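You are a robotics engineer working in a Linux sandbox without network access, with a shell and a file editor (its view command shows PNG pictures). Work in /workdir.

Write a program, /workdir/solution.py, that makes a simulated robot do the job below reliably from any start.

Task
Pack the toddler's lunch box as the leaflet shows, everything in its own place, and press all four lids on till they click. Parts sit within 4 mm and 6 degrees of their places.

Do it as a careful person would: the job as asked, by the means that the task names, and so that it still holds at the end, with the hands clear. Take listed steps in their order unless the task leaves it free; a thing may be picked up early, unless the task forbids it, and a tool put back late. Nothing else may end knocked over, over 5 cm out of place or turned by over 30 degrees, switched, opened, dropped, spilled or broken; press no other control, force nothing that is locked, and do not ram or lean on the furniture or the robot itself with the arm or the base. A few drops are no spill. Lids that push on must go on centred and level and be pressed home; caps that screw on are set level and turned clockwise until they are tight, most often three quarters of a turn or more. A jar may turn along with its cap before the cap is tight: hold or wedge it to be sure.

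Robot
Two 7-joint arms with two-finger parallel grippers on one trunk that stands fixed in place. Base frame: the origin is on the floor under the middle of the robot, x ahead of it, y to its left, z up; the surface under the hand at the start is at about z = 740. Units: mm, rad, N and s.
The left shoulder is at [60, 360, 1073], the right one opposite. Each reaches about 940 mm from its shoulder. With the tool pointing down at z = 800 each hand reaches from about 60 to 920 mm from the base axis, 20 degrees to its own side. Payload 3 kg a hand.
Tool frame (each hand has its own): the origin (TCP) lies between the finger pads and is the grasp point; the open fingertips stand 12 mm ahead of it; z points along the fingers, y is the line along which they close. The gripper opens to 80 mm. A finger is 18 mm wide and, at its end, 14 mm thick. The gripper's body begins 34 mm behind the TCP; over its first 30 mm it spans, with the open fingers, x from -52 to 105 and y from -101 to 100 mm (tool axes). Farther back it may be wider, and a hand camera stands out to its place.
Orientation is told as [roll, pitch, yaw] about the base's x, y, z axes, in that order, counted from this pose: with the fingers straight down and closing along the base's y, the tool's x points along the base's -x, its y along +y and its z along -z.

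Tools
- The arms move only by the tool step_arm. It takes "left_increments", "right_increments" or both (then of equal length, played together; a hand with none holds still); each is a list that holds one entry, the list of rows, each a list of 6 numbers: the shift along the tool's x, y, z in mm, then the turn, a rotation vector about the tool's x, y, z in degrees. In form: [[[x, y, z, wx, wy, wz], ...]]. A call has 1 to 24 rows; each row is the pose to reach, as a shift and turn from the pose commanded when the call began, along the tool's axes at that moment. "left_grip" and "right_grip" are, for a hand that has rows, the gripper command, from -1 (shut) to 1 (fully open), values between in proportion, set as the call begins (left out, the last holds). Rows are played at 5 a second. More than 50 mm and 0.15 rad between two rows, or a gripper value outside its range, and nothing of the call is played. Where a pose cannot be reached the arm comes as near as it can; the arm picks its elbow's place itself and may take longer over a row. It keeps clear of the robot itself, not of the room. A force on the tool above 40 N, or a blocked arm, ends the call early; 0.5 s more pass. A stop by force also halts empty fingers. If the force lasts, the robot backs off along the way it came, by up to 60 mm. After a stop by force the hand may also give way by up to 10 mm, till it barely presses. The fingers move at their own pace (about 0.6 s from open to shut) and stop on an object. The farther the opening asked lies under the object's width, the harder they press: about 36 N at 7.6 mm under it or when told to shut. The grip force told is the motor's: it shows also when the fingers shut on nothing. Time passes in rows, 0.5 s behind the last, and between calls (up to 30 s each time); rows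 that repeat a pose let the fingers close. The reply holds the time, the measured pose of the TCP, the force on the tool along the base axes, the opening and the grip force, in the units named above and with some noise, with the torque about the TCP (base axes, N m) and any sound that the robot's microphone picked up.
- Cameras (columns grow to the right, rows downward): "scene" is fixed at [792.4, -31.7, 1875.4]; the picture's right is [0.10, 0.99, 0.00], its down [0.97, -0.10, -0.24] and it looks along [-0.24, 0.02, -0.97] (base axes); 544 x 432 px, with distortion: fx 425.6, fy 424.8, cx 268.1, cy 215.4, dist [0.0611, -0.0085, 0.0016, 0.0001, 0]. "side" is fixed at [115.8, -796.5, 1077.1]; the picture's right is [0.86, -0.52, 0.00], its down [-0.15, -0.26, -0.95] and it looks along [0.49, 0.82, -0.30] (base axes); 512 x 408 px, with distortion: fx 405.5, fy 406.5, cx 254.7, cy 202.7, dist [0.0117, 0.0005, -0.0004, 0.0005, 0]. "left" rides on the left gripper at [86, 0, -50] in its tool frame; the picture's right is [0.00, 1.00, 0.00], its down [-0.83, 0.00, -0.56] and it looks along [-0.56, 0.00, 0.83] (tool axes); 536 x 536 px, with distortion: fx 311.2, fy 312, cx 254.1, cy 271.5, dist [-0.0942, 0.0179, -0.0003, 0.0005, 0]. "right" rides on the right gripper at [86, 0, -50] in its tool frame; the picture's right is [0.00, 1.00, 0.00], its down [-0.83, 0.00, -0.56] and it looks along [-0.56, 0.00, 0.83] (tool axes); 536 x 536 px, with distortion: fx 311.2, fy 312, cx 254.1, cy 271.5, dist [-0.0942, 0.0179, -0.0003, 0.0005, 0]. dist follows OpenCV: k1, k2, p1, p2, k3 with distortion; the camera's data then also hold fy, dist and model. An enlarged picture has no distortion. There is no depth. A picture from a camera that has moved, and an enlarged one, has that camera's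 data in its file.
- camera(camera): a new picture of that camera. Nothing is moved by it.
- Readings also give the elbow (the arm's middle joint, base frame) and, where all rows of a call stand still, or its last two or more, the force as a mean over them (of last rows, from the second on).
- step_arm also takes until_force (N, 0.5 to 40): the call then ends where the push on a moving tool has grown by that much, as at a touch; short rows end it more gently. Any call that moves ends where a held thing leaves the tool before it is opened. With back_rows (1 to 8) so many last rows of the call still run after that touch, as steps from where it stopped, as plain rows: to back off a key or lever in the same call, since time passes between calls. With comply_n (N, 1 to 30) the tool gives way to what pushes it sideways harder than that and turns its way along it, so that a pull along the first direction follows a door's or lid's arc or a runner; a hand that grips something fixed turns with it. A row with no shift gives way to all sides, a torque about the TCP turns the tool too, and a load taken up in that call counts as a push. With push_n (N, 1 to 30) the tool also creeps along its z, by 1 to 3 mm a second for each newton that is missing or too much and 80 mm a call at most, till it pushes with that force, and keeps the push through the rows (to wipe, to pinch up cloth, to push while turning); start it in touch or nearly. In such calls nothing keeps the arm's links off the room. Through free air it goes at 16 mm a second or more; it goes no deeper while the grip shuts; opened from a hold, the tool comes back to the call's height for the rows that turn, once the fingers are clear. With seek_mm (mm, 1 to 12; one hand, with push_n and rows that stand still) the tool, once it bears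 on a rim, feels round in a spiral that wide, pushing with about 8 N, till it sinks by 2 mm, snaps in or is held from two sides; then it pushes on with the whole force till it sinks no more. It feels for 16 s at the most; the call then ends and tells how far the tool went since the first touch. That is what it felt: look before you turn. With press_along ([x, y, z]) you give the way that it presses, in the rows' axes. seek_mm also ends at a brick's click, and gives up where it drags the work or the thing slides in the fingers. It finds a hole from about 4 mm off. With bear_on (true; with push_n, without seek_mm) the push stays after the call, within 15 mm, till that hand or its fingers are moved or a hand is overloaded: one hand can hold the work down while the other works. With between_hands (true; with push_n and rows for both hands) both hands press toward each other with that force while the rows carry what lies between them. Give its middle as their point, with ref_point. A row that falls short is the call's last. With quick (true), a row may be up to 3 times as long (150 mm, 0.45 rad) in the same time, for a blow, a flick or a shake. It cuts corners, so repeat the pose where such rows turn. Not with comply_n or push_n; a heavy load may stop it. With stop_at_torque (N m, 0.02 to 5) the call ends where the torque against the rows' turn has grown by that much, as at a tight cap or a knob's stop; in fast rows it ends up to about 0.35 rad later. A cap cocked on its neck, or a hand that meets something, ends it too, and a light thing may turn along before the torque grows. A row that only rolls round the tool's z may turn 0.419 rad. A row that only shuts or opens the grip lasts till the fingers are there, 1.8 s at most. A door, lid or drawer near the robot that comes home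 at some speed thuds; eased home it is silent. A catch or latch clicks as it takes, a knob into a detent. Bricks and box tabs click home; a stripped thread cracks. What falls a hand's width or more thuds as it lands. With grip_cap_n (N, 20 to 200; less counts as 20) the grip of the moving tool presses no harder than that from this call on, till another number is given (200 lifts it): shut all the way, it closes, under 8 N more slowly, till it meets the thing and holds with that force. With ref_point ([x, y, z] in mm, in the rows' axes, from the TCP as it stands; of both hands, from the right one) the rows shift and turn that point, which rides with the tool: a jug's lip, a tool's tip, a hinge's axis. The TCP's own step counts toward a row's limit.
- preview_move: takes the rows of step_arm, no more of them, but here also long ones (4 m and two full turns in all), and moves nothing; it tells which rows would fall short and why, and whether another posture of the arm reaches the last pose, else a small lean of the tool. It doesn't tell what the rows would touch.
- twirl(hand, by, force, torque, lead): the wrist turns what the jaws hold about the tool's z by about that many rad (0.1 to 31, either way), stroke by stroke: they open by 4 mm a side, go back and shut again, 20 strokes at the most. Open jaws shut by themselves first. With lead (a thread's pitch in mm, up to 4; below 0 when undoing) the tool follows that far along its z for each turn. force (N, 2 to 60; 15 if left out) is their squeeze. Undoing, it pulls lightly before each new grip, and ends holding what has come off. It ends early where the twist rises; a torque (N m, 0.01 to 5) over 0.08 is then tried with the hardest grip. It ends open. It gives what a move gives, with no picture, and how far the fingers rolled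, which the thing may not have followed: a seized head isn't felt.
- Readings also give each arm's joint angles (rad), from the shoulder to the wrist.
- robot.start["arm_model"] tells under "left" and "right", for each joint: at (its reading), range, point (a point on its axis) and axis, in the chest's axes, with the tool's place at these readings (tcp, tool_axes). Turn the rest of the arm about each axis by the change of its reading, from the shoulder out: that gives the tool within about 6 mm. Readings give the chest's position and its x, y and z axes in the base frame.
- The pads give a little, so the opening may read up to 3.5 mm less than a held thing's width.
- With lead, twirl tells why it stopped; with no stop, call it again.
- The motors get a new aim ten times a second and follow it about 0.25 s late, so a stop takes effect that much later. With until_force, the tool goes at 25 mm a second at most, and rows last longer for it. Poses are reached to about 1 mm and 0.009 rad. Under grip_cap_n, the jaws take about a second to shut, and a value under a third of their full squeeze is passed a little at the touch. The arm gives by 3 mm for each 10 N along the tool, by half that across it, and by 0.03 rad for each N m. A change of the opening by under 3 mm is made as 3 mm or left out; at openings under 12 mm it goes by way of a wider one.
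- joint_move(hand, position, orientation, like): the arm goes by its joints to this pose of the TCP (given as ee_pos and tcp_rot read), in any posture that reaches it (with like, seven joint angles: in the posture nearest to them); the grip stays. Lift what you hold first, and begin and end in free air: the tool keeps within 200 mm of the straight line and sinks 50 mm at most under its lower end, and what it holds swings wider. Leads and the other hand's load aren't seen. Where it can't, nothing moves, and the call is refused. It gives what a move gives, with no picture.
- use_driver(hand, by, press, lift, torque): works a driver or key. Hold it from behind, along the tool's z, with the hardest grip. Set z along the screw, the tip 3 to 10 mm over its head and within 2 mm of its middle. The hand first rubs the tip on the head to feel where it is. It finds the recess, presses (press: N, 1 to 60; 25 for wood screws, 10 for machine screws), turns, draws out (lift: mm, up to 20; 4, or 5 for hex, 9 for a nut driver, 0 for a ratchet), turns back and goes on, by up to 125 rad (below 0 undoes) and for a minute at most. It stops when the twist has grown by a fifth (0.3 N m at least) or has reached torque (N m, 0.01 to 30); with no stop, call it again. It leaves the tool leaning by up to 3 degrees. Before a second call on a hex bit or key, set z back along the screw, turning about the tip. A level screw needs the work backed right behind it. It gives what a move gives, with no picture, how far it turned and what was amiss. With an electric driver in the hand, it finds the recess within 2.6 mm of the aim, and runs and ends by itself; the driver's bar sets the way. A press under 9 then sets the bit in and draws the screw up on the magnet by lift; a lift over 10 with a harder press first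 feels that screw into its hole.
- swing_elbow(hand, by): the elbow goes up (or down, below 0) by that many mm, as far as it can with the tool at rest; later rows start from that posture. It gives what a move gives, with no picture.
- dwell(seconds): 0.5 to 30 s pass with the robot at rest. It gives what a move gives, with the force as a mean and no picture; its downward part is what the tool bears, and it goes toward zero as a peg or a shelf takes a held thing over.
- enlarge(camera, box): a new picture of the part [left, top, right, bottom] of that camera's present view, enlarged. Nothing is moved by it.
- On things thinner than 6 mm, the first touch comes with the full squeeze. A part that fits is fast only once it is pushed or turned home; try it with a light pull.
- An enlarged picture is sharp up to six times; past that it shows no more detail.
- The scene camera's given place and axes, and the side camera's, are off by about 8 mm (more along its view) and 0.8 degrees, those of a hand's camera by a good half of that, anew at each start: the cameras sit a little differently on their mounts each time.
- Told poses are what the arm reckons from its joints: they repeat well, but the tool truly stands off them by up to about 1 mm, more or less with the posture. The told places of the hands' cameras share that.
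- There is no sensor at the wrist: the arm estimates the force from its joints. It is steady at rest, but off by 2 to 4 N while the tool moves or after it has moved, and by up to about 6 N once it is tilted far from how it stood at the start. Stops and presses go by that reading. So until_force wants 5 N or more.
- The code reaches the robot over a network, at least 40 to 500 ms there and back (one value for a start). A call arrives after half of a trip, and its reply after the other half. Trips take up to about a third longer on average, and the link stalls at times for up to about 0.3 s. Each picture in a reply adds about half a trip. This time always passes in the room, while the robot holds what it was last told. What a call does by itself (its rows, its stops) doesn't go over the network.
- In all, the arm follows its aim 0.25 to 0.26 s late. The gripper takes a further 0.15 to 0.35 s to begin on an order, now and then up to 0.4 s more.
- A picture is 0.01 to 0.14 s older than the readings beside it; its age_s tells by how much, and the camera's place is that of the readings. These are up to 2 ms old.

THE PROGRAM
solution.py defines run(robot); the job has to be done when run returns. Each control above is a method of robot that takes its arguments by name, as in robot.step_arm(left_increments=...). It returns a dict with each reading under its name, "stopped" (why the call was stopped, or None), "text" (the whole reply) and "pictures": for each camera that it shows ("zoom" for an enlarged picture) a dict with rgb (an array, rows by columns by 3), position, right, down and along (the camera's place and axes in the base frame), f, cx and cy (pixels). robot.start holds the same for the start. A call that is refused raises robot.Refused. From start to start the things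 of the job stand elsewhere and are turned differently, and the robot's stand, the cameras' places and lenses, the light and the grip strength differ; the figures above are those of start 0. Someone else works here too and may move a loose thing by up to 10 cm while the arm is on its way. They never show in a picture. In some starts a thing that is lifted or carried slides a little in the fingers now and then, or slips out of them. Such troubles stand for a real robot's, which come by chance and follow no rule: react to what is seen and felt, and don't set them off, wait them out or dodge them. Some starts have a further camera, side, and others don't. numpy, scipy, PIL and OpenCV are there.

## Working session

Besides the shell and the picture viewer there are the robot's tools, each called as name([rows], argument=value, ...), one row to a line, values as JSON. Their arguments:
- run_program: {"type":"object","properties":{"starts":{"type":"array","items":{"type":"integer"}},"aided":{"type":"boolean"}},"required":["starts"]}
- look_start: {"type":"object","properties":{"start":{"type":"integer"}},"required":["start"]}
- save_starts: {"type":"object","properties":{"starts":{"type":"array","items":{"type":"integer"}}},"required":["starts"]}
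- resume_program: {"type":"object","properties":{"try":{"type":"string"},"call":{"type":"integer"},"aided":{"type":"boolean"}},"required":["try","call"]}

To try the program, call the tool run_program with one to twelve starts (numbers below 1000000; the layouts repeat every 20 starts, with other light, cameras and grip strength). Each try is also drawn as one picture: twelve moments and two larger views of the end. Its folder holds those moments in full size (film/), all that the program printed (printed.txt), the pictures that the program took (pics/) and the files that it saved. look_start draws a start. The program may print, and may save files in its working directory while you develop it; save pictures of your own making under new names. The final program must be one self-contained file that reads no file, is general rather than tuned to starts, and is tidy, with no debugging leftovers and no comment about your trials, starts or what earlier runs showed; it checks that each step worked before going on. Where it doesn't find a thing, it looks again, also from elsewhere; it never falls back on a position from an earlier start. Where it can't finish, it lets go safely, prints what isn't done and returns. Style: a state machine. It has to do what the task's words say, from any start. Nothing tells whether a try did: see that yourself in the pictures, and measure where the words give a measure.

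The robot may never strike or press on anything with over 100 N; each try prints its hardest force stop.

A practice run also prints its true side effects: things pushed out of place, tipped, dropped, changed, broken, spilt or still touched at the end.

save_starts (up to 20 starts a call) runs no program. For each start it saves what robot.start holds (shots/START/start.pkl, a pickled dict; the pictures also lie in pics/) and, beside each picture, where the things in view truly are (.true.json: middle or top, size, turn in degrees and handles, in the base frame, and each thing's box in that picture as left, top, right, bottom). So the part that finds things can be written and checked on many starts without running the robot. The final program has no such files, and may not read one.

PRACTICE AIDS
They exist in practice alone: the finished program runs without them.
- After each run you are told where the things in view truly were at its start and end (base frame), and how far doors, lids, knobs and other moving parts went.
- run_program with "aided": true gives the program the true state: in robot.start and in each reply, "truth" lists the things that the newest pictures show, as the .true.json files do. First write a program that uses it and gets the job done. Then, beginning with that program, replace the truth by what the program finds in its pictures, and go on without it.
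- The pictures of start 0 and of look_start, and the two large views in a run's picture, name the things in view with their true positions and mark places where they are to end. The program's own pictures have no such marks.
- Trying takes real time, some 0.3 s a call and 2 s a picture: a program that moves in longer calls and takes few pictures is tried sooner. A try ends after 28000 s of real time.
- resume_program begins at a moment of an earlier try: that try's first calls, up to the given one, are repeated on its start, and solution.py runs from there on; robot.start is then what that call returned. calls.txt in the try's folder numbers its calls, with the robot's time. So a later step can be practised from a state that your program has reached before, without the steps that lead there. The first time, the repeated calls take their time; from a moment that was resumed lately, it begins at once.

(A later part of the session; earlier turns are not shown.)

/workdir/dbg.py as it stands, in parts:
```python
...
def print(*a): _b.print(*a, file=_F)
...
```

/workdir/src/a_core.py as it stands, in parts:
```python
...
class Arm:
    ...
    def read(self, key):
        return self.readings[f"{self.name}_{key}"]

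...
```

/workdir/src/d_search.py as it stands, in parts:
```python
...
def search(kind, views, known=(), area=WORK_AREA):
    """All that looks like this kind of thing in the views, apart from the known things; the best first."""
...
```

run_program(starts=[260,261,262,263,264,265,266,267,268,269,270,271], aided=true)

```text
start 260: the program ran to its end; ended at 1032 s after 454 calls; force stops 0; side effects: none; picture: runs/061_start260/film.png
truly, at the start (base frame, mm): lunch box middle [645.0, 50.0, 768.0], turned -90.0 degrees; long divider middle [792.0, 332.0, 764.0], turned -90.0 degrees; short divider middle [720.0, 332.0, 764.0], turned -90.0 degrees; short divider middle [756.0, 332.0, 764.0], turned -90.0 degrees; purple snack pot middle [623.0, -436.0, 759.0], turned -27.0 degrees; green snack pot middle [502.0, -125.0, 759.0], turned -134.0 degrees; orange snack pot middle [596.0, -131.0, 759.0], turned 84.0 degrees; sandwich square middle [634.0, 326.0, 761.0], turned 79.0 degrees; rice cake middle [474.0, 323.0, 748.0], turned 3.0 degrees; sandwich square middle [820.0, 151.0, 751.0], turned -89.0 degrees; rice cake middle [937.0, 374.0, 748.0], turned -171.0 degrees; mini muffin middle [637.0, 507.0, 765.0], turned 100.0 degrees; ice pack middle [828.0, 42.0, 763.0], turned 57.0 degrees; chunky spoon middle [485.0, 190.0, 748.0], turned -11.0 degrees; chunky fork middle [498.0, 59.0, 748.0], turned 54.0 degrees; snack pot lid middle [518.0, -432.0, 745.0], turned -78.0 degrees
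truly, at the end (base frame, mm): lunch box middle [650.0, 52.0, 768.0], turned -90.0 degrees; long divider middle [632.0, 66.0, 762.0], turned -90.0 degrees; short divider middle [632.0, 101.0, 762.0], turned 0.0 degrees; short divider middle [632.0, 32.0, 762.0], turned 0.0 degrees; purple snack pot middle [666.0, 135.0, 763.0], turned 33.0 degrees; green snack pot middle [665.0, 66.0, 763.0], turned -134.0 degrees; orange snack pot middle [665.0, -3.0, 763.0], turned 84.0 degrees; sandwich square middle [598.0, 135.0, 755.0], turned 0.0 degrees; rice cake middle [598.0, -3.0, 752.0], turned 3.0 degrees; sandwich square middle [599.0, 135.0, 777.0], turned -90.0 degrees; rice cake middle [598.0, -2.0, 768.0], turned 129.0 degrees; mini muffin middle [600.0, 65.0, 764.0], turned 158.0 degrees; ice pack middle [632.0, -52.0, 767.0], turned 0.0 degrees; chunky spoon middle [717.0, 109.0, 752.0], turned -90.0 degrees; chunky fork middle [716.0, -7.0, 752.0], turned -91.0 degrees; snack pot lid middle [665.0, 66.0, 782.0], turned -32.0 degrees

start 261: the program ran to its end; ended at 876 s after 459 calls; force stops 0; side effects: none; picture: runs/061_start261/film.png
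truly, at the start (base frame, mm): lunch box middle [695.0, -50.0, 768.0], turned -90.0 degrees; long divider middle [867.0, 199.0, 764.0], turned -106.0 degrees; short divider middle [798.0, 219.0, 764.0], turned -106.0 degrees; short divider middle [832.0, 209.0, 764.0], turned -106.0 degrees; purple snack pot middle [539.0, -540.0, 759.0], turned -179.0 degrees; green snack pot middle [834.0, -196.0, 759.0], turned 104.0 degrees; orange snack pot middle [663.0, -268.0, 759.0], turned 121.0 degrees; sandwich square middle [712.0, 427.0, 751.0], turned 60.0 degrees; rice cake middle [565.0, 125.0, 758.0], turned 150.0 degrees; sandwich square middle [589.0, 378.0, 758.0], turned -144.0 degrees; rice cake middle [578.0, 242.0, 758.0], turned -120.0 degrees; mini muffin middle [655.0, 239.0, 770.0], turned -88.0 degrees; ice pack middle [855.0, 24.0, 763.0], turned 176.0 degrees; chunky spoon middle [538.0, 13.0, 748.0], turned 91.0 degrees; chunky fork middle [542.0, -130.0, 748.0], turned 132.0 degrees; snack pot lid middle [546.0, -259.0, 745.0], turned -91.0 degrees
truly, at the end (base frame, mm): lunch box middle [698.0, -46.0, 768.0], turned -90.0 degrees; long divider middle [680.0, -32.0, 762.0], turned -90.0 degrees; short divider middle [680.0, -67.0, 762.0], turned 0.0 degrees; short divider middle [680.0, 2.0, 762.0], turned 0.0 degrees; purple snack pot middle [714.0, 38.0, 763.0], turned -133.0 degrees; green snack pot middle [715.0, -33.0, 763.0], turned 150.0 degrees; orange snack pot middle [715.0, -100.0, 763.0], turned 131.0 degrees; sandwich square middle [646.0, 37.0, 755.0], turned 0.0 degrees; rice cake middle [646.0, -101.0, 768.0], turned -146.0 degrees; sandwich square middle [646.0, 37.0, 777.0], turned -180.0 degrees; rice cake middle [646.0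, -101.0, 752.0], turned -75.0 degrees; mini muffin middle [647.0, -32.0, 764.0], turned -58.0 degrees; ice pack middle [680.0, -149.0, 767.0], turned 180.0 degrees; chunky spoon middle [764.0, 13.0, 752.0], turned -91.0 degrees; chunky fork middle [766.0, -105.0, 752.0], turned -90.0 degrees; snack pot lid middle [715.0, -33.0, 782.0], turned -75.0 degrees

start 262: the program ran to its end; ended at 744 s after 412 calls; force stops 0; side effects: none; picture: runs/061_start262/film.png
truly, at the start (base frame, mm): lunch box middle [709.0, -116.0, 768.0], turned -84.0 degrees; long divider middle [796.0, 190.0, 764.0], turned -90.0 degrees; short divider middle [724.0, 190.0, 764.0], turned -90.0 degrees; short divider middle [760.0, 190.0, 764.0], turned -90.0 degrees; purple snack pot middle [581.0, -411.0, 759.0], turned 105.0 degrees; green snack pot middle [558.0, -571.0, 759.0], turned -133.0 degrees; orange snack pot middle [591.0, -299.0, 759.0], turned -82.0 degrees; sandwich square middle [632.0, 89.0, 759.0], turned 160.0 degrees; rice cake middle [437.0, 232.0, 748.0], turned -138.0 degrees; sandwich square middle [657.0, 365.0, 757.0], turned -98.0 degrees; rice cake middle [873.0, 170.0, 748.0], turned -147.0 degrees; mini muffin middle [530.0, 170.0, 770.0], turned -127.0 degrees; ice pack middle [782.0, 63.0, 763.0], turned 179.0 degrees; chunky spoon middle [527.0, -114.0, 748.0], turned 139.0 degrees; chunky fork middle [507.0, -206.0, 748.0], turned 16.0 degrees; snack pot lid middle [496.0, -289.0, 745.0], turned 75.0 degrees
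truly, at the end (base frame, mm): lunch box middle [714.0, -113.0, 768.0], turned -83.0 degrees; long divider middle [694.0, -100.0, 762.0], turned -83.0 degrees; short divider middle [698.0, -135.0, 762.0], turned 7.0 degrees; short divider middle [690.0, -66.0, 762.0], turned 7.0 degrees; purple snack pot middle [720.0, -27.0, 763.0], turned 127.0 degrees; green snack pot middle [729.0, -96.0, 763.0], turned -81.0 degrees; orange snack pot middle [735.0, -164.0, 763.0], turned -60.0 degrees; sandwich square middle [653.0, -36.0, 777.0], turned -173.0 degrees; rice cake middle [669.0, -174.0, 752.0], turned 109.0 degrees; sandwich square middle [652.0, -36.0, 755.0], turned -83.0 degrees; rice cake middle [669.0, -173.0, 768.0], turned -94.0 degrees; mini muffin middle [661.0, -104.0, 764.0], turned -90.0 degrees; ice pack middle [709.0, -217.0, 767.0], turned -173.0 degrees; chunky spoon middle [773.0, -46.0, 752.0], turned -83.0 degrees; chunky fork middle [787.0, -162.0, 752.0], turned -84.0 degrees; snack pot lid middle [720.0, -27.0, 781.0], turned 90.0 degrees

start 263: the program ran to its end; ended at 791 s after 438 calls; force stops 0; side effects: none; picture: runs/061_start263/film.png
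truly, at the start (base frame, mm): lunch box middle [645.0, -50.0, 768.0], turned -90.0 degrees; long divider middle [845.0, 220.0, 764.0], turned -89.0 degrees; short divider middle [773.0, 218.0, 764.0], turned -89.0 degrees; short divider middle [809.0, 219.0, 764.0], turned -89.0 degrees; purple snack pot middle [508.0, -259.0, 759.0], turned -78.0 degrees; green snack pot middle [559.0, -379.0, 759.0], turned -61.0 degrees; orange snack pot middle [597.0, -272.0, 759.0], turned -96.0 degrees; sandwich square middle [605.0, 449.0, 751.0], turned 128.0 degrees; rice cake middle [491.0, 172.0, 754.0], turned 69.0 degrees; sandwich square middle [488.0, 98.0, 756.0], turned -172.0 degrees; rice cake middle [593.0, 257.0, 758.0], turned 103.0 degrees; mini muffin middle [472.0, 272.0, 762.0], turned 46.0 degrees; ice pack middle [825.0, 57.0, 763.0], turned -2.0 degrees; chunky spoon middle [482.0, -19.0, 748.0], turned -40.0 degrees; chunky fork middle [513.0, -135.0, 748.0], turned -85.0 degrees; snack pot lid middle [818.0, -102.0, 745.0], turned -143.0 degrees
truly, at the end (base frame, mm): lunch box middle [656.0, -49.0, 768.0], turned -90.0 degrees; long divider middle [638.0, -34.0, 762.0], turned -90.0 degrees; short divider middle [638.0, -69.0, 762.0], turned 0.0 degrees; short divider middle [638.0, 0.0, 762.0], turned 0.0 degrees; purple snack pot middle [673.0, 35.0, 763.0], turned -62.0 degrees; green snack pot middle [673.0, -33.0, 763.0], turned -31.0 degrees; orange snack pot middle [672.0, -103.0, 763.0], turned -81.0 degrees; sandwich square middle [604.0, 34.0, 755.0], turned 90.0 degrees; rice cake middle [604.0, -103.0, 768.0], turned -148.0 degrees; sandwich square middle [605.0, 36.0, 777.0], turned -89.0 degrees; rice cake middle [605.0,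 -103.0, 752.0], turned 148.0 degrees; mini muffin middle [605.0, -33.0, 764.0], turned -1.0 degrees; ice pack middle [639.0, -151.0, 767.0], turned 1.0 degrees; chunky spoon middle [722.0, 10.0, 752.0], turned -90.0 degrees; chunky fork middle [722.0, -107.0, 752.0], turned -90.0 degrees; snack pot lid middle [673.0, 35.0, 782.0], turned 127.0 degrees

start 264: the program ran to its end; ended at 868 s after 457 calls; force stops 0; side effects: none; picture: runs/061_start264/film.png
truly, at the start (base frame, mm): lunch box middle [644.0, 8.0, 768.0], turned -94.0 degrees; long divider middle [791.0, 270.0, 764.0], turned -93.0 degrees; short divider middle [719.0, 274.0, 764.0], turned -93.0 degrees; short divider middle [755.0, 272.0, 764.0], turned -93.0 degrees; purple snack pot middle [604.0, -299.0, 759.0], turned 125.0 degrees; green snack pot middle [614.0, -403.0, 759.0], turned -75.0 degrees; orange snack pot middle [573.0, -189.0, 759.0], turned 66.0 degrees; sandwich square middle [497.0, 367.0, 760.0], turned -69.0 degrees; rice cake middle [596.0, 237.0, 758.0], turned -46.0 degrees; sandwich square middle [481.0, 250.0, 756.0], turned -66.0 degrees; rice cake middle [688.0, 456.0, 748.0], turned -180.0 degrees; mini muffin middle [895.0, 303.0, 760.0], turned 145.0 degrees; ice pack middle [830.0, 33.0, 763.0], turned -66.0 degrees; chunky spoon middle [466.0, 90.0, 748.0], turned -95.0 degrees; chunky fork middle [504.0, -35.0, 748.0], turned -82.0 degrees; snack pot lid middle [480.0, -172.0, 745.0], turned 180.0 degrees
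truly, at the end (base frame, mm): lunch box middle [648.0, 9.0, 768.0], turned -94.0 degrees; long divider middle [631.0, 25.0, 762.0], turned -94.0 degrees; short divider middle [628.0, -9.0, 762.0], turned -4.0 degrees; short divider middle [634.0, 59.0, 762.0], turned -4.0 degrees; purple snack pot middle [668.0, 91.0, 763.0], turned 166.0 degrees; green snack pot middle [665.0, 24.0, 763.0], turned -50.0 degrees; orange snack pot middle [658.0, -46.0, 763.0], turned 86.0 degrees; sandwich square middle [603.0, 96.0, 777.0], turned 176.0 degrees; rice cake middle [592.0, -41.0, 752.0], turned -21.0 degrees; sandwich square middle [601.0, 97.0, 755.0], turned 176.0 degrees; rice cake middle [592.0, -41.0, 768.0], turned -153.0 degrees; mini muffin middle [598.0, 28.0, 764.0], turned 142.0 degrees; ice pack middle [622.0, -92.0, 767.0], turned -4.0 degrees; chunky spoon middle [718.0, 64.0, 752.0], turned -94.0 degrees; chunky fork middle [709.0, -53.0, 752.0], turned -94.0 degrees; snack pot lid middle [658.0, -46.0, 781.0], turned 178.0 degrees

start 265: the program ran to its end; ended at 921 s after 411 calls; force stops 0; side effects: none; picture: runs/061_start265/film.png
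truly, at the start (base frame, mm): lunch box middle [645.0, 0.0, 768.0], turned -90.0 degrees; long divider middle [802.0, 223.0, 764.0], turned -87.0 degrees; short divider middle [730.0, 220.0, 764.0], turned -87.0 degrees; short divider middle [766.0, 222.0, 764.0], turned -87.0 degrees; purple snack pot middle [639.0, -207.0, 759.0], turned -45.0 degrees; green snack pot middle [571.0, -376.0, 759.0], turned -4.0 degrees; orange snack pot middle [560.0, -285.0, 759.0], turned -171.0 degrees; sandwich square middle [866.0, 373.0, 751.0], turned -168.0 degrees; rice cake middle [629.0, 423.0, 753.0], turned -22.0 degrees; sandwich square middle [469.0, 189.0, 751.0], turned -28.0 degrees; rice cake middle [475.0, 313.0, 748.0], turned -77.0 degrees; mini muffin middle [598.0, 520.0, 760.0], turned -150.0 degrees; ice pack middle [816.0, -33.0, 763.0], turned -142.0 degrees; chunky spoon middle [484.0, 64.0, 748.0], turned -111.0 degrees; chunky fork middle [491.0, -49.0, 748.0], turned -142.0 degrees; snack pot lid middle [553.0, -179.0, 745.0], turned 166.0 degrees
truly, at the end (base frame, mm): lunch box middle [648.0, 2.0, 768.0], turned -90.0 degrees; long divider middle [630.0, 17.0, 762.0], turned -90.0 degrees; short divider middle [630.0, -18.0, 762.0], turned 0.0 degrees; short divider middle [630.0, 51.0, 762.0], turned 0.0 degrees; purple snack pot middle [663.0, 87.0, 763.0], turned -29.0 degrees; green snack pot middle [664.0, 17.0, 763.0], turned 27.0 degrees; orange snack pot middle [665.0, -51.0, 763.0], turned -157.0 degrees; sandwich square middle [597.0, 86.0, 777.0], turned -180.0 degrees; rice cake middle [598.0, -54.0, 768.0], turned 33.0 degrees; sandwich square middle [596.0, 84.0, 755.0], turned -89.0 degrees; rice cake middle [597.0, -53.0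, 752.0], turned -77.0 degrees; mini muffin middle [598.0, 16.0, 764.0], turned -134.0 degrees; ice pack middle [631.0, -101.0, 767.0], turned -180.0 degrees; chunky spoon middle [713.0, 61.0, 752.0], turned -90.0 degrees; chunky fork middle [715.0, -56.0, 752.0], turned -90.0 degrees; snack pot lid middle [664.0, 17.0, 781.0], turned 180.0 degrees

start 266: the program ran to its end; ended at 925 s after 505 calls; force stops 0; side effects: none; picture: runs/061_start266/film.png
truly, at the start (base frame, mm): lunch box middle [684.0, 46.0, 768.0], turned -90.0 degrees; long divider middle [839.0, 342.0, 764.0], turned -88.0 degrees; short divider middle [767.0, 340.0, 764.0], turned -88.0 degrees; short divider middle [803.0, 341.0, 764.0], turned -88.0 degrees; purple snack pot middle [641.0, -229.0, 759.0], turned -92.0 degrees; green snack pot middle [645.0, -339.0, 759.0], turned 130.0 degrees; orange snack pot middle [717.0, -123.0, 759.0], turned -83.0 degrees; sandwich square middle [641.0, 541.0, 751.0], turned 122.0 degrees; rice cake middle [564.0, 285.0, 758.0], turned 170.0 degrees; sandwich square middle [789.0, 211.0, 751.0], turned 97.0 degrees; rice cake middle [853.0, 78.0, 748.0], turned 104.0 degrees; mini muffin middle [670.0, 187.0, 763.0], turned 171.0 degrees; ice pack middle [847.0, -35.0, 763.0], turned -140.0 degrees; chunky spoon middle [529.0, 155.0, 748.0], turned -38.0 degrees; chunky fork middle [552.0, -28.0, 748.0], turned -106.0 degrees; snack pot lid middle [642.0, -127.0, 745.0], turned -86.0 degrees
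truly, at the end (base frame, mm): lunch box middle [691.0, 48.0, 768.0], turned -90.0 degrees; long divider middle [673.0, 62.0, 762.0], turned -90.0 degrees; short divider middle [673.0, 27.0, 762.0], turned 0.0 degrees; short divider middle [673.0, 96.0, 762.0], turned 0.0 degrees; purple snack pot middle [706.0, 130.0, 763.0], turned -77.0 degrees; green snack pot middle [706.0, 62.0, 763.0], turned 160.0 degrees; orange snack pot middle [707.0, -5.0, 763.0], turned -68.0 degrees; sandwich square middle [639.0, 131.0, 755.0], turned 90.0 degrees; rice cake middle [639.0, -7.0, 752.0], turned -145.0 degrees; sandwich square middle [638.0, 132.0, 777.0], turned 90.0 degrees; rice cake middle [639.0, -7.0, 768.0], turned -76.0 degrees; mini muffin middle [639.0, 62.0, 764.0], turned -176.0 degrees; ice pack middle [673.0, -56.0, 767.0], turned 180.0 degrees; chunky spoon middle [757.0, 106.0, 752.0], turned -90.0 degrees; chunky fork middle [757.0, -10.0, 752.0], turned -90.0 degrees; snack pot lid middle [706.0, 130.0, 781.0], turned -71.0 degrees

start 267: the program ran to its end; ended at 925 s after 458 calls; force stops 0; side effects: none; picture: runs/061_start267/film.png
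truly, at the start (base frame, mm): lunch box middle [702.0, 32.0, 768.0], turned -87.0 degrees; long divider middle [844.0, 327.0, 764.0], turned -88.0 degrees; short divider middle [772.0, 325.0, 764.0], turned -88.0 degrees; short divider middle [808.0, 326.0, 764.0], turned -88.0 degrees; purple snack pot middle [549.0, -348.0, 759.0], turned -64.0 degrees; green snack pot middle [641.0, -328.0, 759.0], turned -177.0 degrees; orange snack pot middle [650.0, -139.0, 759.0], turned 4.0 degrees; sandwich square middle [518.0, 327.0, 751.0], turned -157.0 degrees; rice cake middle [611.0, 262.0, 758.0], turned -9.0 degrees; sandwich square middle [564.0, 513.0, 751.0], turned -101.0 degrees; rice cake middle [792.0, 491.0, 748.0], turned -72.0 degrees; mini muffin middle [933.0, 300.0, 760.0], turned -94.0 degrees; ice pack middle [853.0, 29.0, 763.0], turned -114.0 degrees; chunky spoon middle [545.0, 108.0, 748.0], turned 119.0 degrees; chunky fork middle [519.0, -43.0, 748.0], turned 109.0 degrees; snack pot lid middle [537.0, -146.0, 745.0], turned 97.0 degrees
truly, at the end (base frame, mm): lunch box middle [668.0, 31.0, 768.0], turned -88.0 degrees; long divider middle [649.0, 45.0, 762.0], turned -88.0 degrees; short divider middle [651.0, 10.0, 762.0], turned 2.0 degrees; short divider middle [648.0, 79.0, 762.0], turned 3.0 degrees; purple snack pot middle [680.0, 115.0, 763.0], turned -47.0 degrees; green snack pot middle [683.0, 48.0, 763.0], turned -144.0 degrees; orange snack pot middle [685.0, -21.0, 763.0], turned 22.0 degrees; sandwich square middle [613.0, 112.0, 777.0], turned -178.0 degrees; rice cake middle [618.0, -25.0, 768.0], turned 38.0 degrees; sandwich square middle [612.0, 112.0, 755.0], turned -178.0 degrees; rice cake middle [618.0, -25.0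, 752.0], turned -55.0 degrees; mini muffin middle [615.0, 44.0, 764.0], turned 59.0 degrees; ice pack middle [655.0, -72.0, 767.0], turned -177.0 degrees; chunky spoon middle [732.0, 93.0, 752.0], turned -87.0 degrees; chunky fork middle [737.0, -24.0, 752.0], turned -88.0 degrees; snack pot lid middle [680.0, 114.0, 782.0], turned 129.0 degrees

start 268: the program ran to its end; ended at 851 s after 477 calls; force stops 0; side effects: none; picture: runs/061_start268/film.png
truly, at the start (base frame, mm): lunch box middle [524.0, 64.0, 768.0], turned -87.0 degrees; long divider middle [635.0, 296.0, 764.0], turned -89.0 degrees; short divider middle [563.0, 295.0, 764.0], turned -89.0 degrees; short divider middle [599.0, 296.0, 764.0], turned -89.0 degrees; purple snack pot middle [448.0, -260.0, 759.0], turned -93.0 degrees; green snack pot middle [450.0, -339.0, 759.0], turned -14.0 degrees; orange snack pot middle [462.0, -127.0, 759.0], turned -80.0 degrees; sandwich square middle [396.0, 476.0, 760.0], turned -170.0 degrees; rice cake middle [803.0, 373.0, 748.0], turned -135.0 degrees; sandwich square middle [426.0, 372.0, 761.0], turned -147.0 degrees; rice cake middle [583.0, 519.0, 748.0], turned -2.0 degrees; mini muffin middle [327.0, 277.0, 760.0], turned 101.0 degrees; ice pack middle [663.0, 54.0, 763.0], turned -103.0 degrees; chunky spoon middle [364.0, 117.0, 748.0], turned 88.0 degrees; chunky fork middle [317.0, -16.0, 748.0], turned -85.0 degrees; snack pot lid middle [346.0, -143.0, 745.0], turned -100.0 degrees
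truly, at the end (base frame, mm): lunch box middle [527.0, 65.0, 768.0], turned -87.0 degrees; long divider middle [509.0, 77.0, 762.0], turned -87.0 degrees; short divider middle [511.0, 43.0, 762.0], turned 3.0 degrees; short divider middle [507.0, 112.0, 762.0], turned 3.0 degrees; purple snack pot middle [539.0, 148.0, 763.0], turned -60.0 degrees; green snack pot middle [543.0, 81.0, 763.0], turned 35.0 degrees; orange snack pot middle [547.0, 10.0, 763.0], turned -76.0 degrees; sandwich square middle [473.0, 147.0, 777.0], turned -176.0 degrees; rice cake middle [480.0, 6.0, 752.0], turned 107.0 degrees; sandwich square middle [471.0, 145.0, 755.0], turned -176.0 degrees; rice cake middle [480.0, 7.0, 768.0], turned 2.0 degrees; mini muffin middle [474.0, 77.0, 764.0], turned 149.0 degrees; ice pack middle [516.0, -40.0, 767.0], turned -177.0 degrees; chunky spoon middle [591.0, 128.0, 752.0], turned -87.0 degrees; chunky fork middle [597.0, 10.0, 752.0], turned -86.0 degrees; snack pot lid middle [547.0, 10.0, 781.0], turned -70.0 degrees

start 269: the program ran to its end; ended at 807 s after 459 calls; force stops 0; side effects: none; picture: runs/061_start269/film.png
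truly, at the start (base frame, mm): lunch box middle [594.0, -94.0, 768.0], turned -87.0 degrees; long divider middle [765.0, 179.0, 764.0], turned -66.0 degrees; short divider middle [700.0, 150.0, 764.0], turned -66.0 degrees; short divider middle [732.0, 165.0, 764.0], turned -66.0 degrees; purple snack pot middle [601.0, -426.0, 759.0], turned -51.0 degrees; green snack pot middle [505.0, -567.0, 759.0], turned -164.0 degrees; orange snack pot middle [611.0, -272.0, 759.0], turned 31.0 degrees; sandwich square middle [441.0, 289.0, 758.0], turned -142.0 degrees; rice cake middle [432.0, 193.0, 754.0], turned 151.0 degrees; sandwich square middle [670.0, 349.0, 751.0], turned 34.0 degrees; rice cake middle [570.0, 179.0, 758.0], turned -96.0 degrees; mini muffin middle [469.0, 74.0, 770.0], turned 76.0 degrees; ice pack middle [757.0, -166.0, 763.0], turned 145.0 degrees; chunky spoon middle [440.0, -28.0, 748.0], turned -93.0 degrees; chunky fork middle [465.0, -178.0, 748.0], turned -91.0 degrees; snack pot lid middle [481.0, -296.0, 745.0], turned -76.0 degrees
truly, at the end (base frame, mm): lunch box middle [594.0, -96.0, 768.0], turned -87.0 degrees; long divider middle [576.0, -82.0, 762.0], turned -87.0 degrees; short divider middle [577.0, -116.0, 762.0], turned -177.0 degrees; short divider middle [575.0, -47.0, 762.0], turned 3.0 degrees; purple snack pot middle [606.0, -11.0, 763.0], turned -18.0 degrees; green snack pot middle [609.0, -79.0, 763.0], turned -100.0 degrees; orange snack pot middle [612.0, -147.0, 763.0], turned 31.0 degrees; sandwich square middle [539.0, -14.0, 777.0], turned -177.0 degrees; rice cake middle [546.0, -153.0, 768.0], turned 8.0 degrees; sandwich square middle [539.0, -15.0, 755.0], turned 3.0 degrees; rice cake middle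 [547.0, -152.0, 752.0], turned 177.0 degrees; mini muffin middle [543.0, -83.0, 764.0], turned 19.0 degrees; ice pack middle [582.0, -199.0, 767.0], turned 2.0 degrees; chunky spoon middle [659.0, -33.0, 752.0], turned -87.0 degrees; chunky fork middle [664.0, -150.0, 752.0], turned -87.0 degrees; snack pot lid middle [612.0, -147.0, 781.0], turned -76.0 degrees

start 270: the program ran to its end; ended at 996 s after 511 calls; force stops 0; side effects: none; picture: runs/061_start270/film.png
truly, at the start (base frame, mm): lunch box middle [695.0, -100.0, 768.0], turned -90.0 degrees; long divider middle [845.0, 200.0, 764.0], turned -84.0 degrees; short divider middle [773.0, 192.0, 764.0], turned -84.0 degrees; short divider middle [809.0, 196.0, 764.0], turned -84.0 degrees; purple snack pot middle [559.0, -361.0, 759.0], turned -166.0 degrees; green snack pot middle [653.0, -383.0, 759.0], turned 29.0 degrees; orange snack pot middle [572.0, -456.0, 759.0], turned 105.0 degrees; sandwich square middle [873.0, 17.0, 751.0], turned 150.0 degrees; rice cake middle [622.0, 298.0, 758.0], turned 161.0 degrees; sandwich square middle [665.0, 416.0, 751.0], turned 3.0 degrees; rice cake middle [625.0, 125.0, 758.0], turned 107.0 degrees; mini muffin middle [865.0, 364.0, 760.0], turned -106.0 degrees; ice pack middle [871.0, -143.0, 763.0], turned -83.0 degrees; chunky spoon middle [541.0, -37.0, 748.0], turned 83.0 degrees; chunky fork middle [546.0, -176.0, 748.0], turned -96.0 degrees; snack pot lid middle [540.0, -275.0, 745.0], turned -88.0 degrees
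truly, at the end (base frame, mm): lunch box middle [662.0, -100.0, 768.0], turned -90.0 degrees; long divider middle [645.0, -85.0, 762.0], turned -90.0 degrees; short divider middle [645.0, -119.0, 762.0], turned -1.0 degrees; short divider middle [645.0, -51.0, 762.0], turned 0.0 degrees; purple snack pot middle [680.0, -15.0, 763.0], turned -136.0 degrees; green snack pot middle [679.0, -84.0, 763.0], turned 58.0 degrees; orange snack pot middle [678.0, -152.0, 763.0], turned 133.0 degrees; sandwich square middle [611.0, -16.0, 777.0], turned 90.0 degrees; rice cake middle [610.0, -154.0, 768.0], turned -168.0 degrees; sandwich square middle [612.0, -16.0, 755.0], turned -91.0 degrees; rice cake middle [611.0, -154.0, 752.0], turned 32.0 degrees; mini muffin middle [612.0, -84.0, 764.0], turned -92.0 degrees; ice pack middle [645.0, -203.0, 767.0], turned 179.0 degrees; chunky spoon middle [730.0, -41.0, 752.0], turned -91.0 degrees; chunky fork middle [727.0, -158.0, 752.0], turned -91.0 degrees; snack pot lid middle [679.0, -84.0, 781.0], turned -73.0 degrees

start 271: the program ran to its end; ended at 828 s after 456 calls; force stops 0; side effects: none; picture: runs/061_start271/film.png
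truly, at the start (base frame, mm): lunch box middle [649.0, -92.0, 768.0], turned -90.0 degrees; long divider middle [827.0, 202.0, 764.0], turned -91.0 degrees; short divider middle [755.0, 203.0, 764.0], turned -91.0 degrees; short divider middle [791.0, 202.0, 764.0], turned -91.0 degrees; purple snack pot middle [546.0, -547.0, 759.0], turned 98.0 degrees; green snack pot middle [703.0, -273.0, 759.0], turned -24.0 degrees; orange snack pot middle [583.0, -262.0, 759.0], turned 112.0 degrees; sandwich square middle [484.0, 309.0, 757.0], turned -53.0 degrees; rice cake middle [492.0, 189.0, 756.0], turned -142.0 degrees; sandwich square middle [617.0, 384.0, 751.0], turned -129.0 degrees; rice cake middle [507.0, 108.0, 758.0], turned -90.0 degrees; mini muffin middle [648.0, 209.0, 770.0], turned -148.0 degrees; ice pack middle [821.0, -122.0, 763.0], turned -111.0 degrees; chunky spoon middle [481.0, -62.0, 748.0], turned 65.0 degrees; chunky fork middle [499.0, -217.0, 748.0], turned -95.0 degrees; snack pot lid middle [673.0, -444.0, 745.0], turned 169.0 degrees
truly, at the end (base frame, mm): lunch box middle [654.0, -91.0, 768.0], turned -90.0 degrees; long divider middle [636.0, -76.0, 762.0], turned -90.0 degrees; short divider middle [636.0, -111.0, 762.0], turned 0.0 degrees; short divider middle [636.0, -42.0, 762.0], turned 0.0 degrees; purple snack pot middle [669.0, -9.0, 763.0], turned 142.0 degrees; green snack pot middle [668.0, -77.0, 763.0], turned -9.0 degrees; orange snack pot middle [670.0, -145.0, 763.0], turned 110.0 degrees; sandwich square middle [603.0, -8.0, 777.0], turned -90.0 degrees; rice cake middle [602.0, -146.0, 768.0], turned 74.0 degrees; sandwich square middle [603.0, -7.0, 755.0], turned -180.0 degrees; rice cake middle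 [601.0, -146.0, 752.0], turned -165.0 degrees; mini muffin middle [602.0, -76.0, 764.0], turned 107.0 degrees; ice pack middle [636.0, -194.0, 767.0], turned 180.0 degrees; chunky spoon middle [720.0, -32.0, 752.0], turned -90.0 degrees; chunky fork middle [719.0, -149.0, 752.0], turned -90.0 degrees; snack pot lid middle [669.0, -9.0, 782.0], turned -146.0 degrees
```

```bash
cd /workdir; python rep.py 061; python ev2.py 061; tail -qn2 runs/061*/dbg.txt | grep -c "packed and shut"
```

```text
== 061_start260 ['END #454 t1032 cpu42']
  short divider: off[3.  0.1 0. ] TRUE-err[-1.  0.  0.] y0.0 t0/0
  NUDGE check
  muffin: off[ 3.6 -1.4  0. ] TRUE-err[-3.5  1.5  0.7] y0.0 t0/0
  rice cake: via [600.  320.  750.1]
== 061_start261 ['END #459 t876 cpu43']
  orange pot: it did not come up with the hand
  SEEK [(array([ 683.3, -282.5,  758.8]), 's0.91', False, 'err[ 0.3  0.5 -0.2] y0.0 t0/0')] find
  spoon: via [640.  200.  749.7]
  NUDGE check
  box lid: off[2.8 3.6 0. ]
== 061_start262 ['END #412 t744 cpu40']
  short divider: off[ 3.6 -0.1  0. ] TRUE-err[ 0.6 -0.   0. ] y1.0 t0/0
  box lid: off[3.3 1.8 0. ]
== 061_start263 ['END #438 t791 cpu44']
  NUDGE check
  muffin: via [580.  180.  750.1]
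  box lid: off[2.2 1.9 0. ]
== 061_start264 ['END #457 t868 cpu41']
  short divider: off[5.  0.7 0. ] TRUE-err[-0.4 -0.7  0. ] y-0.0 t0/0
  orange pot: it is not under the hand
  sandwich: off[ 1.6 -1.9  0. ] TRUE-err[-1.5  2.9  0. ] y0.0 t0/0
  NUDGE check
  spoon: off[-2.7 -0.9  0. ] TRUE-err[ 2.4 -0.  -0.2] y0.0 t0/0
  box lid: it does not go down into its place
== 061_start265 ['END #411 t921 cpu40']
  orange pot: off[-3.5  0.3  0. ] TRUE-err[ 3.5 -0.5  0. ] y0.0 t0/0
  NUDGE check
== 061_start266 ['END #505 t925 cpu52']
  short divider: it does not go down into its place
  pot lid: off[3.1 1.6 0. ] TRUE-
  NUDGE check
  muffin: via [640.  360.  749.9]
  box lid: the right hand was stopped on its way: stopped in row 14 (right hand): the held thing left the tool; the commanded pose i
  SEEK [(array([687.4,  45.1, 795.2]), 's1.00', True, '')] find
  box lid: off[2.9 2.6 0. ]
== 061_start267 ['END #458 t925 cpu43']
  pot lid: off[ 2.1 -2.2  0. ] TRUE-err[-1.4  3.   0.1] y0.0 t0/0
  NUDGE check
  muffin: via [640.  360.  750.1]
  DRAWN BOX True
== 061_start268 ['END #477 t850 cpu46']
  short divider: off[3. 0. 0.] TRUE-err[-0.5 -0.   0. ] y0.0 t0/0
  rice cake: it is not under the hand
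  NUDGE check
  spoon: via [440.  300.  749.8]
  box lid: it did not come up with the hand
  SEEK [(array([ 596.9, -263.1,  746.5]), 's0.96', False, '')] find
== 061_start269 ['END #459 t807 cpu46']
  green pot: it did not come up with the hand
  SEEK [(array([ 508.9, -573.9,  758.8]), 's0.96', False, 'err[-0.1  0.1 -0.2] y0.0 t0/0')] find
  pot lid: the right hand was stopped on its way: stopped in row 5 (right hand): the held thing left the tool; the commanded pose is
  SEEK [(array([ 429.6, -481.9,  745.3]), 's0.75', False, ''), (array([ 490.4, -348.2,  745.5]), 's0.89', False, ''), (array([ 611.7, -147.3,  782.1]), 's0.75', True, 'er
  fork: the left hand was stopped on its way: stopped in row 10 (left hand): the held thing left the tool; the commanded pose is now
  SEEK [(array([ 658.7, -147. ,  751.8]), 's0.00', True, 'err[-1.3 -1.  -0.2] y0.3 t0/0')] check
  fork: off[-3.5  4.6  0. ] TRUE-err[ 4.5 -4.2 -0.2] y0.0 t0/0
  NUDGE check
== 061_start270 ['END #511 t996 cpu57']
  short divider: it is not in its slots
  short divider: off[ 6.6 -0.5  0. ] TRUE-err[-1.  0.  0.] y0.0 t0/0
  SEEK [(array([808.6, 197.5, 764.1]), 's0.96', False, 'err[0.6 1.5 0.1] y-0.0 t0/0'), (array([ 678.8, -121.1,  762.9]), 's0.73', True, 'err[-0.2 -0.1  0.9] y0.1 t6/0')] 
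  DRAWN BOX True
  sandwich: via [600.  160.  749.8]
  DRAWN CLEAR
  spoon: via [600.  160.  749.8]
  box lid: off[2.2 2.1 0. ]
== 061_start271 ['END #456 t828 cpu44']
  short divider: off[-3.1  0.2  0. ] TRUE-err[0.7 0.3 0. ] y-0.0 t0/0
  NUDGE check
  box lid: it does not go down into its place
061_start260 15 parts; worst ['mini muffin 2.1', 'chunky spoon 1.8', 'ice pack 1.0'] angle 1
061_start261 15 parts; worst ['snack pot lid 2.2', 'green snack pot 2.1', 'orange snack pot 1.6'] angle 1
061_start262 15 parts; worst ['orange snack pot 1.6', 'green snack pot 1.6', 'snack pot lid 1.5'] angle 1
061_start263 15 parts; worst ['green snack pot 2.1', 'snack pot lid 1.7', 'sandwich square 1.6'] angle 1
061_start264 15 parts; worst ['sandwich square 1.8', 'snack pot lid 1.8', 'chunky fork 1.8'] angle 0
061_start265 15 parts; worst ['rice cake 2.1', 'orange snack pot 2.1', 'sandwich square 1.6'] angle 1
061_start266 15 parts; worst ['snack pot lid 1.7', 'sandwich square 1.6', 'purple snack pot 1.6'] angle 0
061_start267 15 parts; worst ['green snack pot 2.0', 'orange snack pot 2.0', 'sandwich square 1.7'] angle 1
061_start268 15 parts; worst ['rice cake 2.5', 'snack pot lid 2.2', 'sandwich square 2.2'] angle 1
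061_start269 15 parts; worst ['snack pot lid 2.7', 'orange snack pot 2.6', 'rice cake 1.9'] angle 1
061_start270 15 parts; worst ['purple snack pot 2.9', 'orange snack pot 2.5', 'snack pot lid 2.2'] angle 1
061_start271 15 parts; worst ['chunky fork 1.7', 'snack pot lid 1.7', 'rice cake 1.6'] angle 0
12
```

```bash
cd /workdir; for s in 264 271; do echo == $s; sed -n '/FIND box lid/,$p' runs/061_start$s/dbg.txt | cut -c1-200; done; grep -c "box lid: it does not go" runs/05[5-9]*/dbg.txt runs/061*/dbg.txt | grep -v ":0"
```

```text
== 264
FIND box lid #412 t778 cpu40 j3 0.1 0.0
  plan right c1 at[ 767.3 -296.1  746.8] pick t0 c1 o33 l0.0 g(0,p0) place z823 fall0 
     #414 unwind
    relocate box lid v416 s1.00 n210 d[-0.1  0.6 -0.2] a0.1 
    close_in box lid v418 s1.00 n91 d[-0.1 -0.2  0.5] a0.1 
    grasp #421 w13.7/40.1
    load_in_hand box lid v424 s0.96 n71 d[-0.2 -0.3  0.1] a0.1 
     #427 r [646.6   9.3 829.7] F[-0.6  0.   3.1] w13.7/39.9 row 10 (right hand): the force on the tool changed by as much as 
box lid: it does not go down into its place
RECOVER box lid #427 t809 cpu41 j3 0.3 0.2
    load_in_hand box lid v430 s0.48 n71 d[ 3.   0.5 -0.5] a0.3 
    load_in_hand box lid v430 s0.84 n73 d[-0.6  0.  -1.7] a0.5 
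    lower #434 d[0.8 0.1 0.2] w13.7/39.5
FIND box lid #436 t827 cpu41 j3 0.3 0.2
  plan right c1 at[ 767.9 -295.6  747.3] pick t0 c1 o33 l0.0 g(0,p0) place z823 fall0 
    relocate box lid v438 s1.00 n183 d[-0.5  0.3 -0.8] a0.1 
    close_in box lid v440 s1.00 n89 d[-0.1 -0.2  0.7] a0.1 
    grasp #443 w13.7/39.9
    load_in_hand box lid v446 s0.94 n71 d[ 0.1 -0.4  0.3] a0.1 
     #450 r [646.1   9.7 825.2] F[-1.4 -0.7  3.1] w13.7/40.0 row 5 (right hand): the force on the tool changed by as much as  
    lower #450 d[0.1 0.6 2.5] w13.7/40.0
     #451 r [647.2  10.4 823.9] F[-7.2 -6.3 29.6] w13.7/40.1  ['heard: snap']
    measure box lid v456 s1.00 n147 d[ 0.5  2.5 -0.1] a0.2 
    CHECK off[0.3 2.5 0. ]
FIND  #456 t863 cpu41 j3 0.3 0.3
The lunch box is packed and shut.
END #457 t868 cpu41
== 271
FIND box lid #412 t748 cpu43 j3 0.2 0.1
  plan right c10 at[ 863.9 -474.5  746.9] pick t3 c8 o33 l0.0 g(-15,p0) place z823 fall0 
    relocate box lid v414 s1.00 n212 d[-0.1  1.8 -0.3] a0.0 
    close_in box lid v416 s0.99 n98 d[0.  0.3 1. ] a0.1 
    grasp #419 w13.9/37.9
    load_in_hand box lid v422 s0.65 n72 d[-3.7  0.  -0.3] a0.3 
    load_in_hand box lid v422 s0.64 n72 d[-2.1  0.1  2.7] a1.2 
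     #426 r [ 656.3 -107.2  829.3] F[0.  0.  1.9] w13.7/38.3 row 4 (right hand): the force on the tool changed by as much as  
box lid: it does not go down into its place
RECOVER box lid #426 t772 cpu43 j3 0.2 0.2
    load_in_hand box lid v429 s0.66 n72 d[ 0.   2.9 -0.2] a0.2 
    load_in_hand box lid v429 s0.68 n71 d[0.1 1.6 2.7] a1.0 
    lower #433 d[0.5 0.2 0.5] w13.7/37.8
FIND box lid #435 t789 cpu43 j3 0.2 0.1
  plan right c1 at[ 740.6 -419.9  747. ] pick t0 c1 o33 l0.0 g(0,p0) place z823 fall0 
    relocate box lid v437 s1.00 n210 d[ 0.2 -3.6 -0.6] a0.2 
    close_in box lid v439 s1.00 n96 d[-0.2  0.6  0.8] a0.1 
    grasp #442 w13.7/37.7
    load_in_hand box lid v445 s0.64 n70 d[ 0.2  0.2 -0.1] a0.2 
    load_in_hand box lid v445 s0.65 n70 d[0.1 0.2 2.8] a0.3 
     #449 r [652.3 -93.4 824.8] F[-1.5 -1.4  0.6] w13.7/38.0 row 5 (right hand): the force on the tool changed by as much as  
    lower #449 d[0.3 0.1 1.8] w13.7/38.0
     #450 r [653.8 -92.8 823.4] F[-8.4 -4.7 27.7] w13.7/37.7  ['heard: snap']
    measure box lid v455 s1.00 n150 d[ 1.2  1.6 -0.2] a0.4 
    CHECK off[1.2 1.6 0. ]
FIND  #455 t824 cpu44 j3 0.2 0.3
The lunch box is packed and shut.
END #456 t828 cpu44
runs/056_start198/dbg.txt:1
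runs/058_start227/dbg.txt:1
runs/061_start264/dbg.txt:1
runs/061_start271/dbg.txt:1
```

```bash
cd /workdir; python - <<'E'
import glob,re
for d in sorted(glob.glob('runs/05[0-9]_*')+glob.glob('runs/06*')):
    try: t=open(d+'/dbg.txt').read()
    except: continue
    if 'FIND box lid' not in t: continue
    t=t[t.index('FIND box lid'):]
    seg=t.split('FIND box lid')[1]
    p=re.search(r'plan (\w).*?pick t(\d+).*?g\((.*?)\)',seg)
    h=re.findall(r'load_in_hand box lid v\d+ s(\S+) n\d+ d\[(.*?)\] a(\S+)',seg)
    l=re.search(r'lower #\d+ d\[(.*?)\]',seg); c=re.search(r'CHECK off\[(.*?)\]',seg)
    if p and h: print(d[5:8],d[-3:],p[1],'t'+p[2],p[3],h[0][0],'['+' '.join(h[0][1].split())+']',len(h),'FAIL' if 'does not go' in seg else l and l[1].split()[-1], c and ' '.join(c[1].split()[:2]))
E
```

```text
055 184 r t0 0,p0 0.92 [0.3 0.1 0.1] 1 1.9 2.4 2.3
055 185 r t0 0,p0 0.82 [-0.3 0.3 -0.1] 2 1.5 2.1 2.1
055 186 r t0 0,p0 1.00 [0. -0.2 0.4] 1 2.1 1.8 1.8
055 187 r t0 0,p0 0.98 [-0. -0.6 0.3] 1 1.8 2. 2.3
055 188 r t0 0,p0 1.00 [-0.9 -0.1 -0.1] 1 1.6 2. 1.9
055 189 r t0 -15,p0 0.73 [-0.3 0.2 0.2] 2 1.6 1.3 2.
055 190 r t0 0,p0 1.00 [0.1 0.1 0.4] 1 2.3 1.8 1.4
055 191 r t3 -15,p0 0.86 [-2.6 0. -0.1] 2 1.8 4.3 2.9
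056 192 r t0 0,p0 0.97 [-0.3 -0.1 -0.] 1 1.6 2.4 1.8
056 193 r t0 0,p0 0.77 [0.7 0.2 1.] 2 1.4 -1.3 -1.6
056 194 r t3 -15,p0 1.00 [0.6 -0. 0.2] 1 2. 0.6 1.3
056 195 r t0 0,p0 0.92 [0.5 0.2 0.6] 1 2.1 0.7 1.
056 196 r t0 0,p0 0.88 [-0.1 0. -0.2] 2 1.8 1.9 1.8
056 197 r t0 0,p0 0.86 [-0.7 -0.2 0.] 2 1.9 1.4 2.7
056 198 r t3 -15,p0 1.00 [-2.3 -0.1 -0.2] 2 FAIL None
058 220 r t0 0,p0 0.96 [0. -0.3 0.3] 1 2.1 1.4 2.5
058 221 r t8 -16,p8 0.87 [0.1 0.1 -0.4] 2 1.4 1.4 2.8
058 222 r t0 0,p0 0.92 [-0.9 -0.5 0.2] 1 1.4 3.5 3.2
058 223 r t0 0,p0 0.79 [0.4 0.1 0.4] 2 1.7 0.2 2.1
058 227 r t0 0,p0 1.00 [0.1 -0. 0.1] 3 FAIL None
058 230 r t0 0,p0 0.88 [-0.3 0. 0.2] 1 2. 2.8 2.1
058 232 r t0 0,p0 0.91 [0.1 0.4 -0.2] 1 1.7 0.8 1.8
058 234 r t3 -15,p0 0.76 [-2.2 -0.1 -0.5] 2 1.6 5.5 1.9
059 240 r t0 0,p0 0.92 [0.3 0. 0.2] 1 1.8 1.4 2.8
059 241 r t8 -16,p8 0.98 [-0.5 -0. 0.2] 1 2.1 3.5 2.9
059 242 r t0 0,p0 0.97 [0.2 -0.8 0.] 1 1.3 3. 1.
059 244 r t0 0,p0 0.95 [-1. -0.3 0.1] 1 2. 2. 2.5
059 245 r t0 0,p0 0.93 [-0.7 -0.3 -0.] 1 2.1 2.3 2.4
059 246 r t0 0,p0 1.00 [-0.3 -1. -0.1] 1 2. 2.1 1.7
059 247 r t0 0,p0 0.99 [0.3 -0.2 -0.1] 1 1.6 1.8 2.
059 248 r t0 0,p0 0.99 [0.1 0.3 0.3] 1 1.6 1.2 1.
059 249 r t0 -15,p0 0.92 [-0.2 -0. 0.3] 1 1.8 1.5 1.7
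061 260 r t0 0,p0 0.98 [-0.3 -0.1 -0.] 1 1.8 1.9 1.8
061 261 r t8 -16,p8 0.59 [0. -0.9 -3.1] 2 1.1 2.8 3.6
061 262 r t0 0,p0 0.94 [-1.1 -0.2 0.2] 1 1.9 3.3 1.8
061 263 r t0 0,p0 0.99 [0.2 -0.1 0.4] 1 1.7 2.2 1.9
061 264 r t0 0,p0 0.96 [-0.2 -0.3 0.1] 3 FAIL None
061 265 r t0 0,p0 1.00 [0.9 -0.1 -0.] 1 1.7 1.1 1.8
061 267 r t0 0,p0 0.81 [0. 0.2 0.1] 2 1.9 1.6 2.
061 269 r t0 -15,p0 0.79 [1.5 -0. 0.1] 2 1.2 0. 0.5
061 270 r t0 0,p0 0.94 [0.3 0. 0.7] 1 1.8 2.2 2.1
061 271 r t3 -15,p0 0.65 [-3.7 0. -0.3] 4 FAIL None
```

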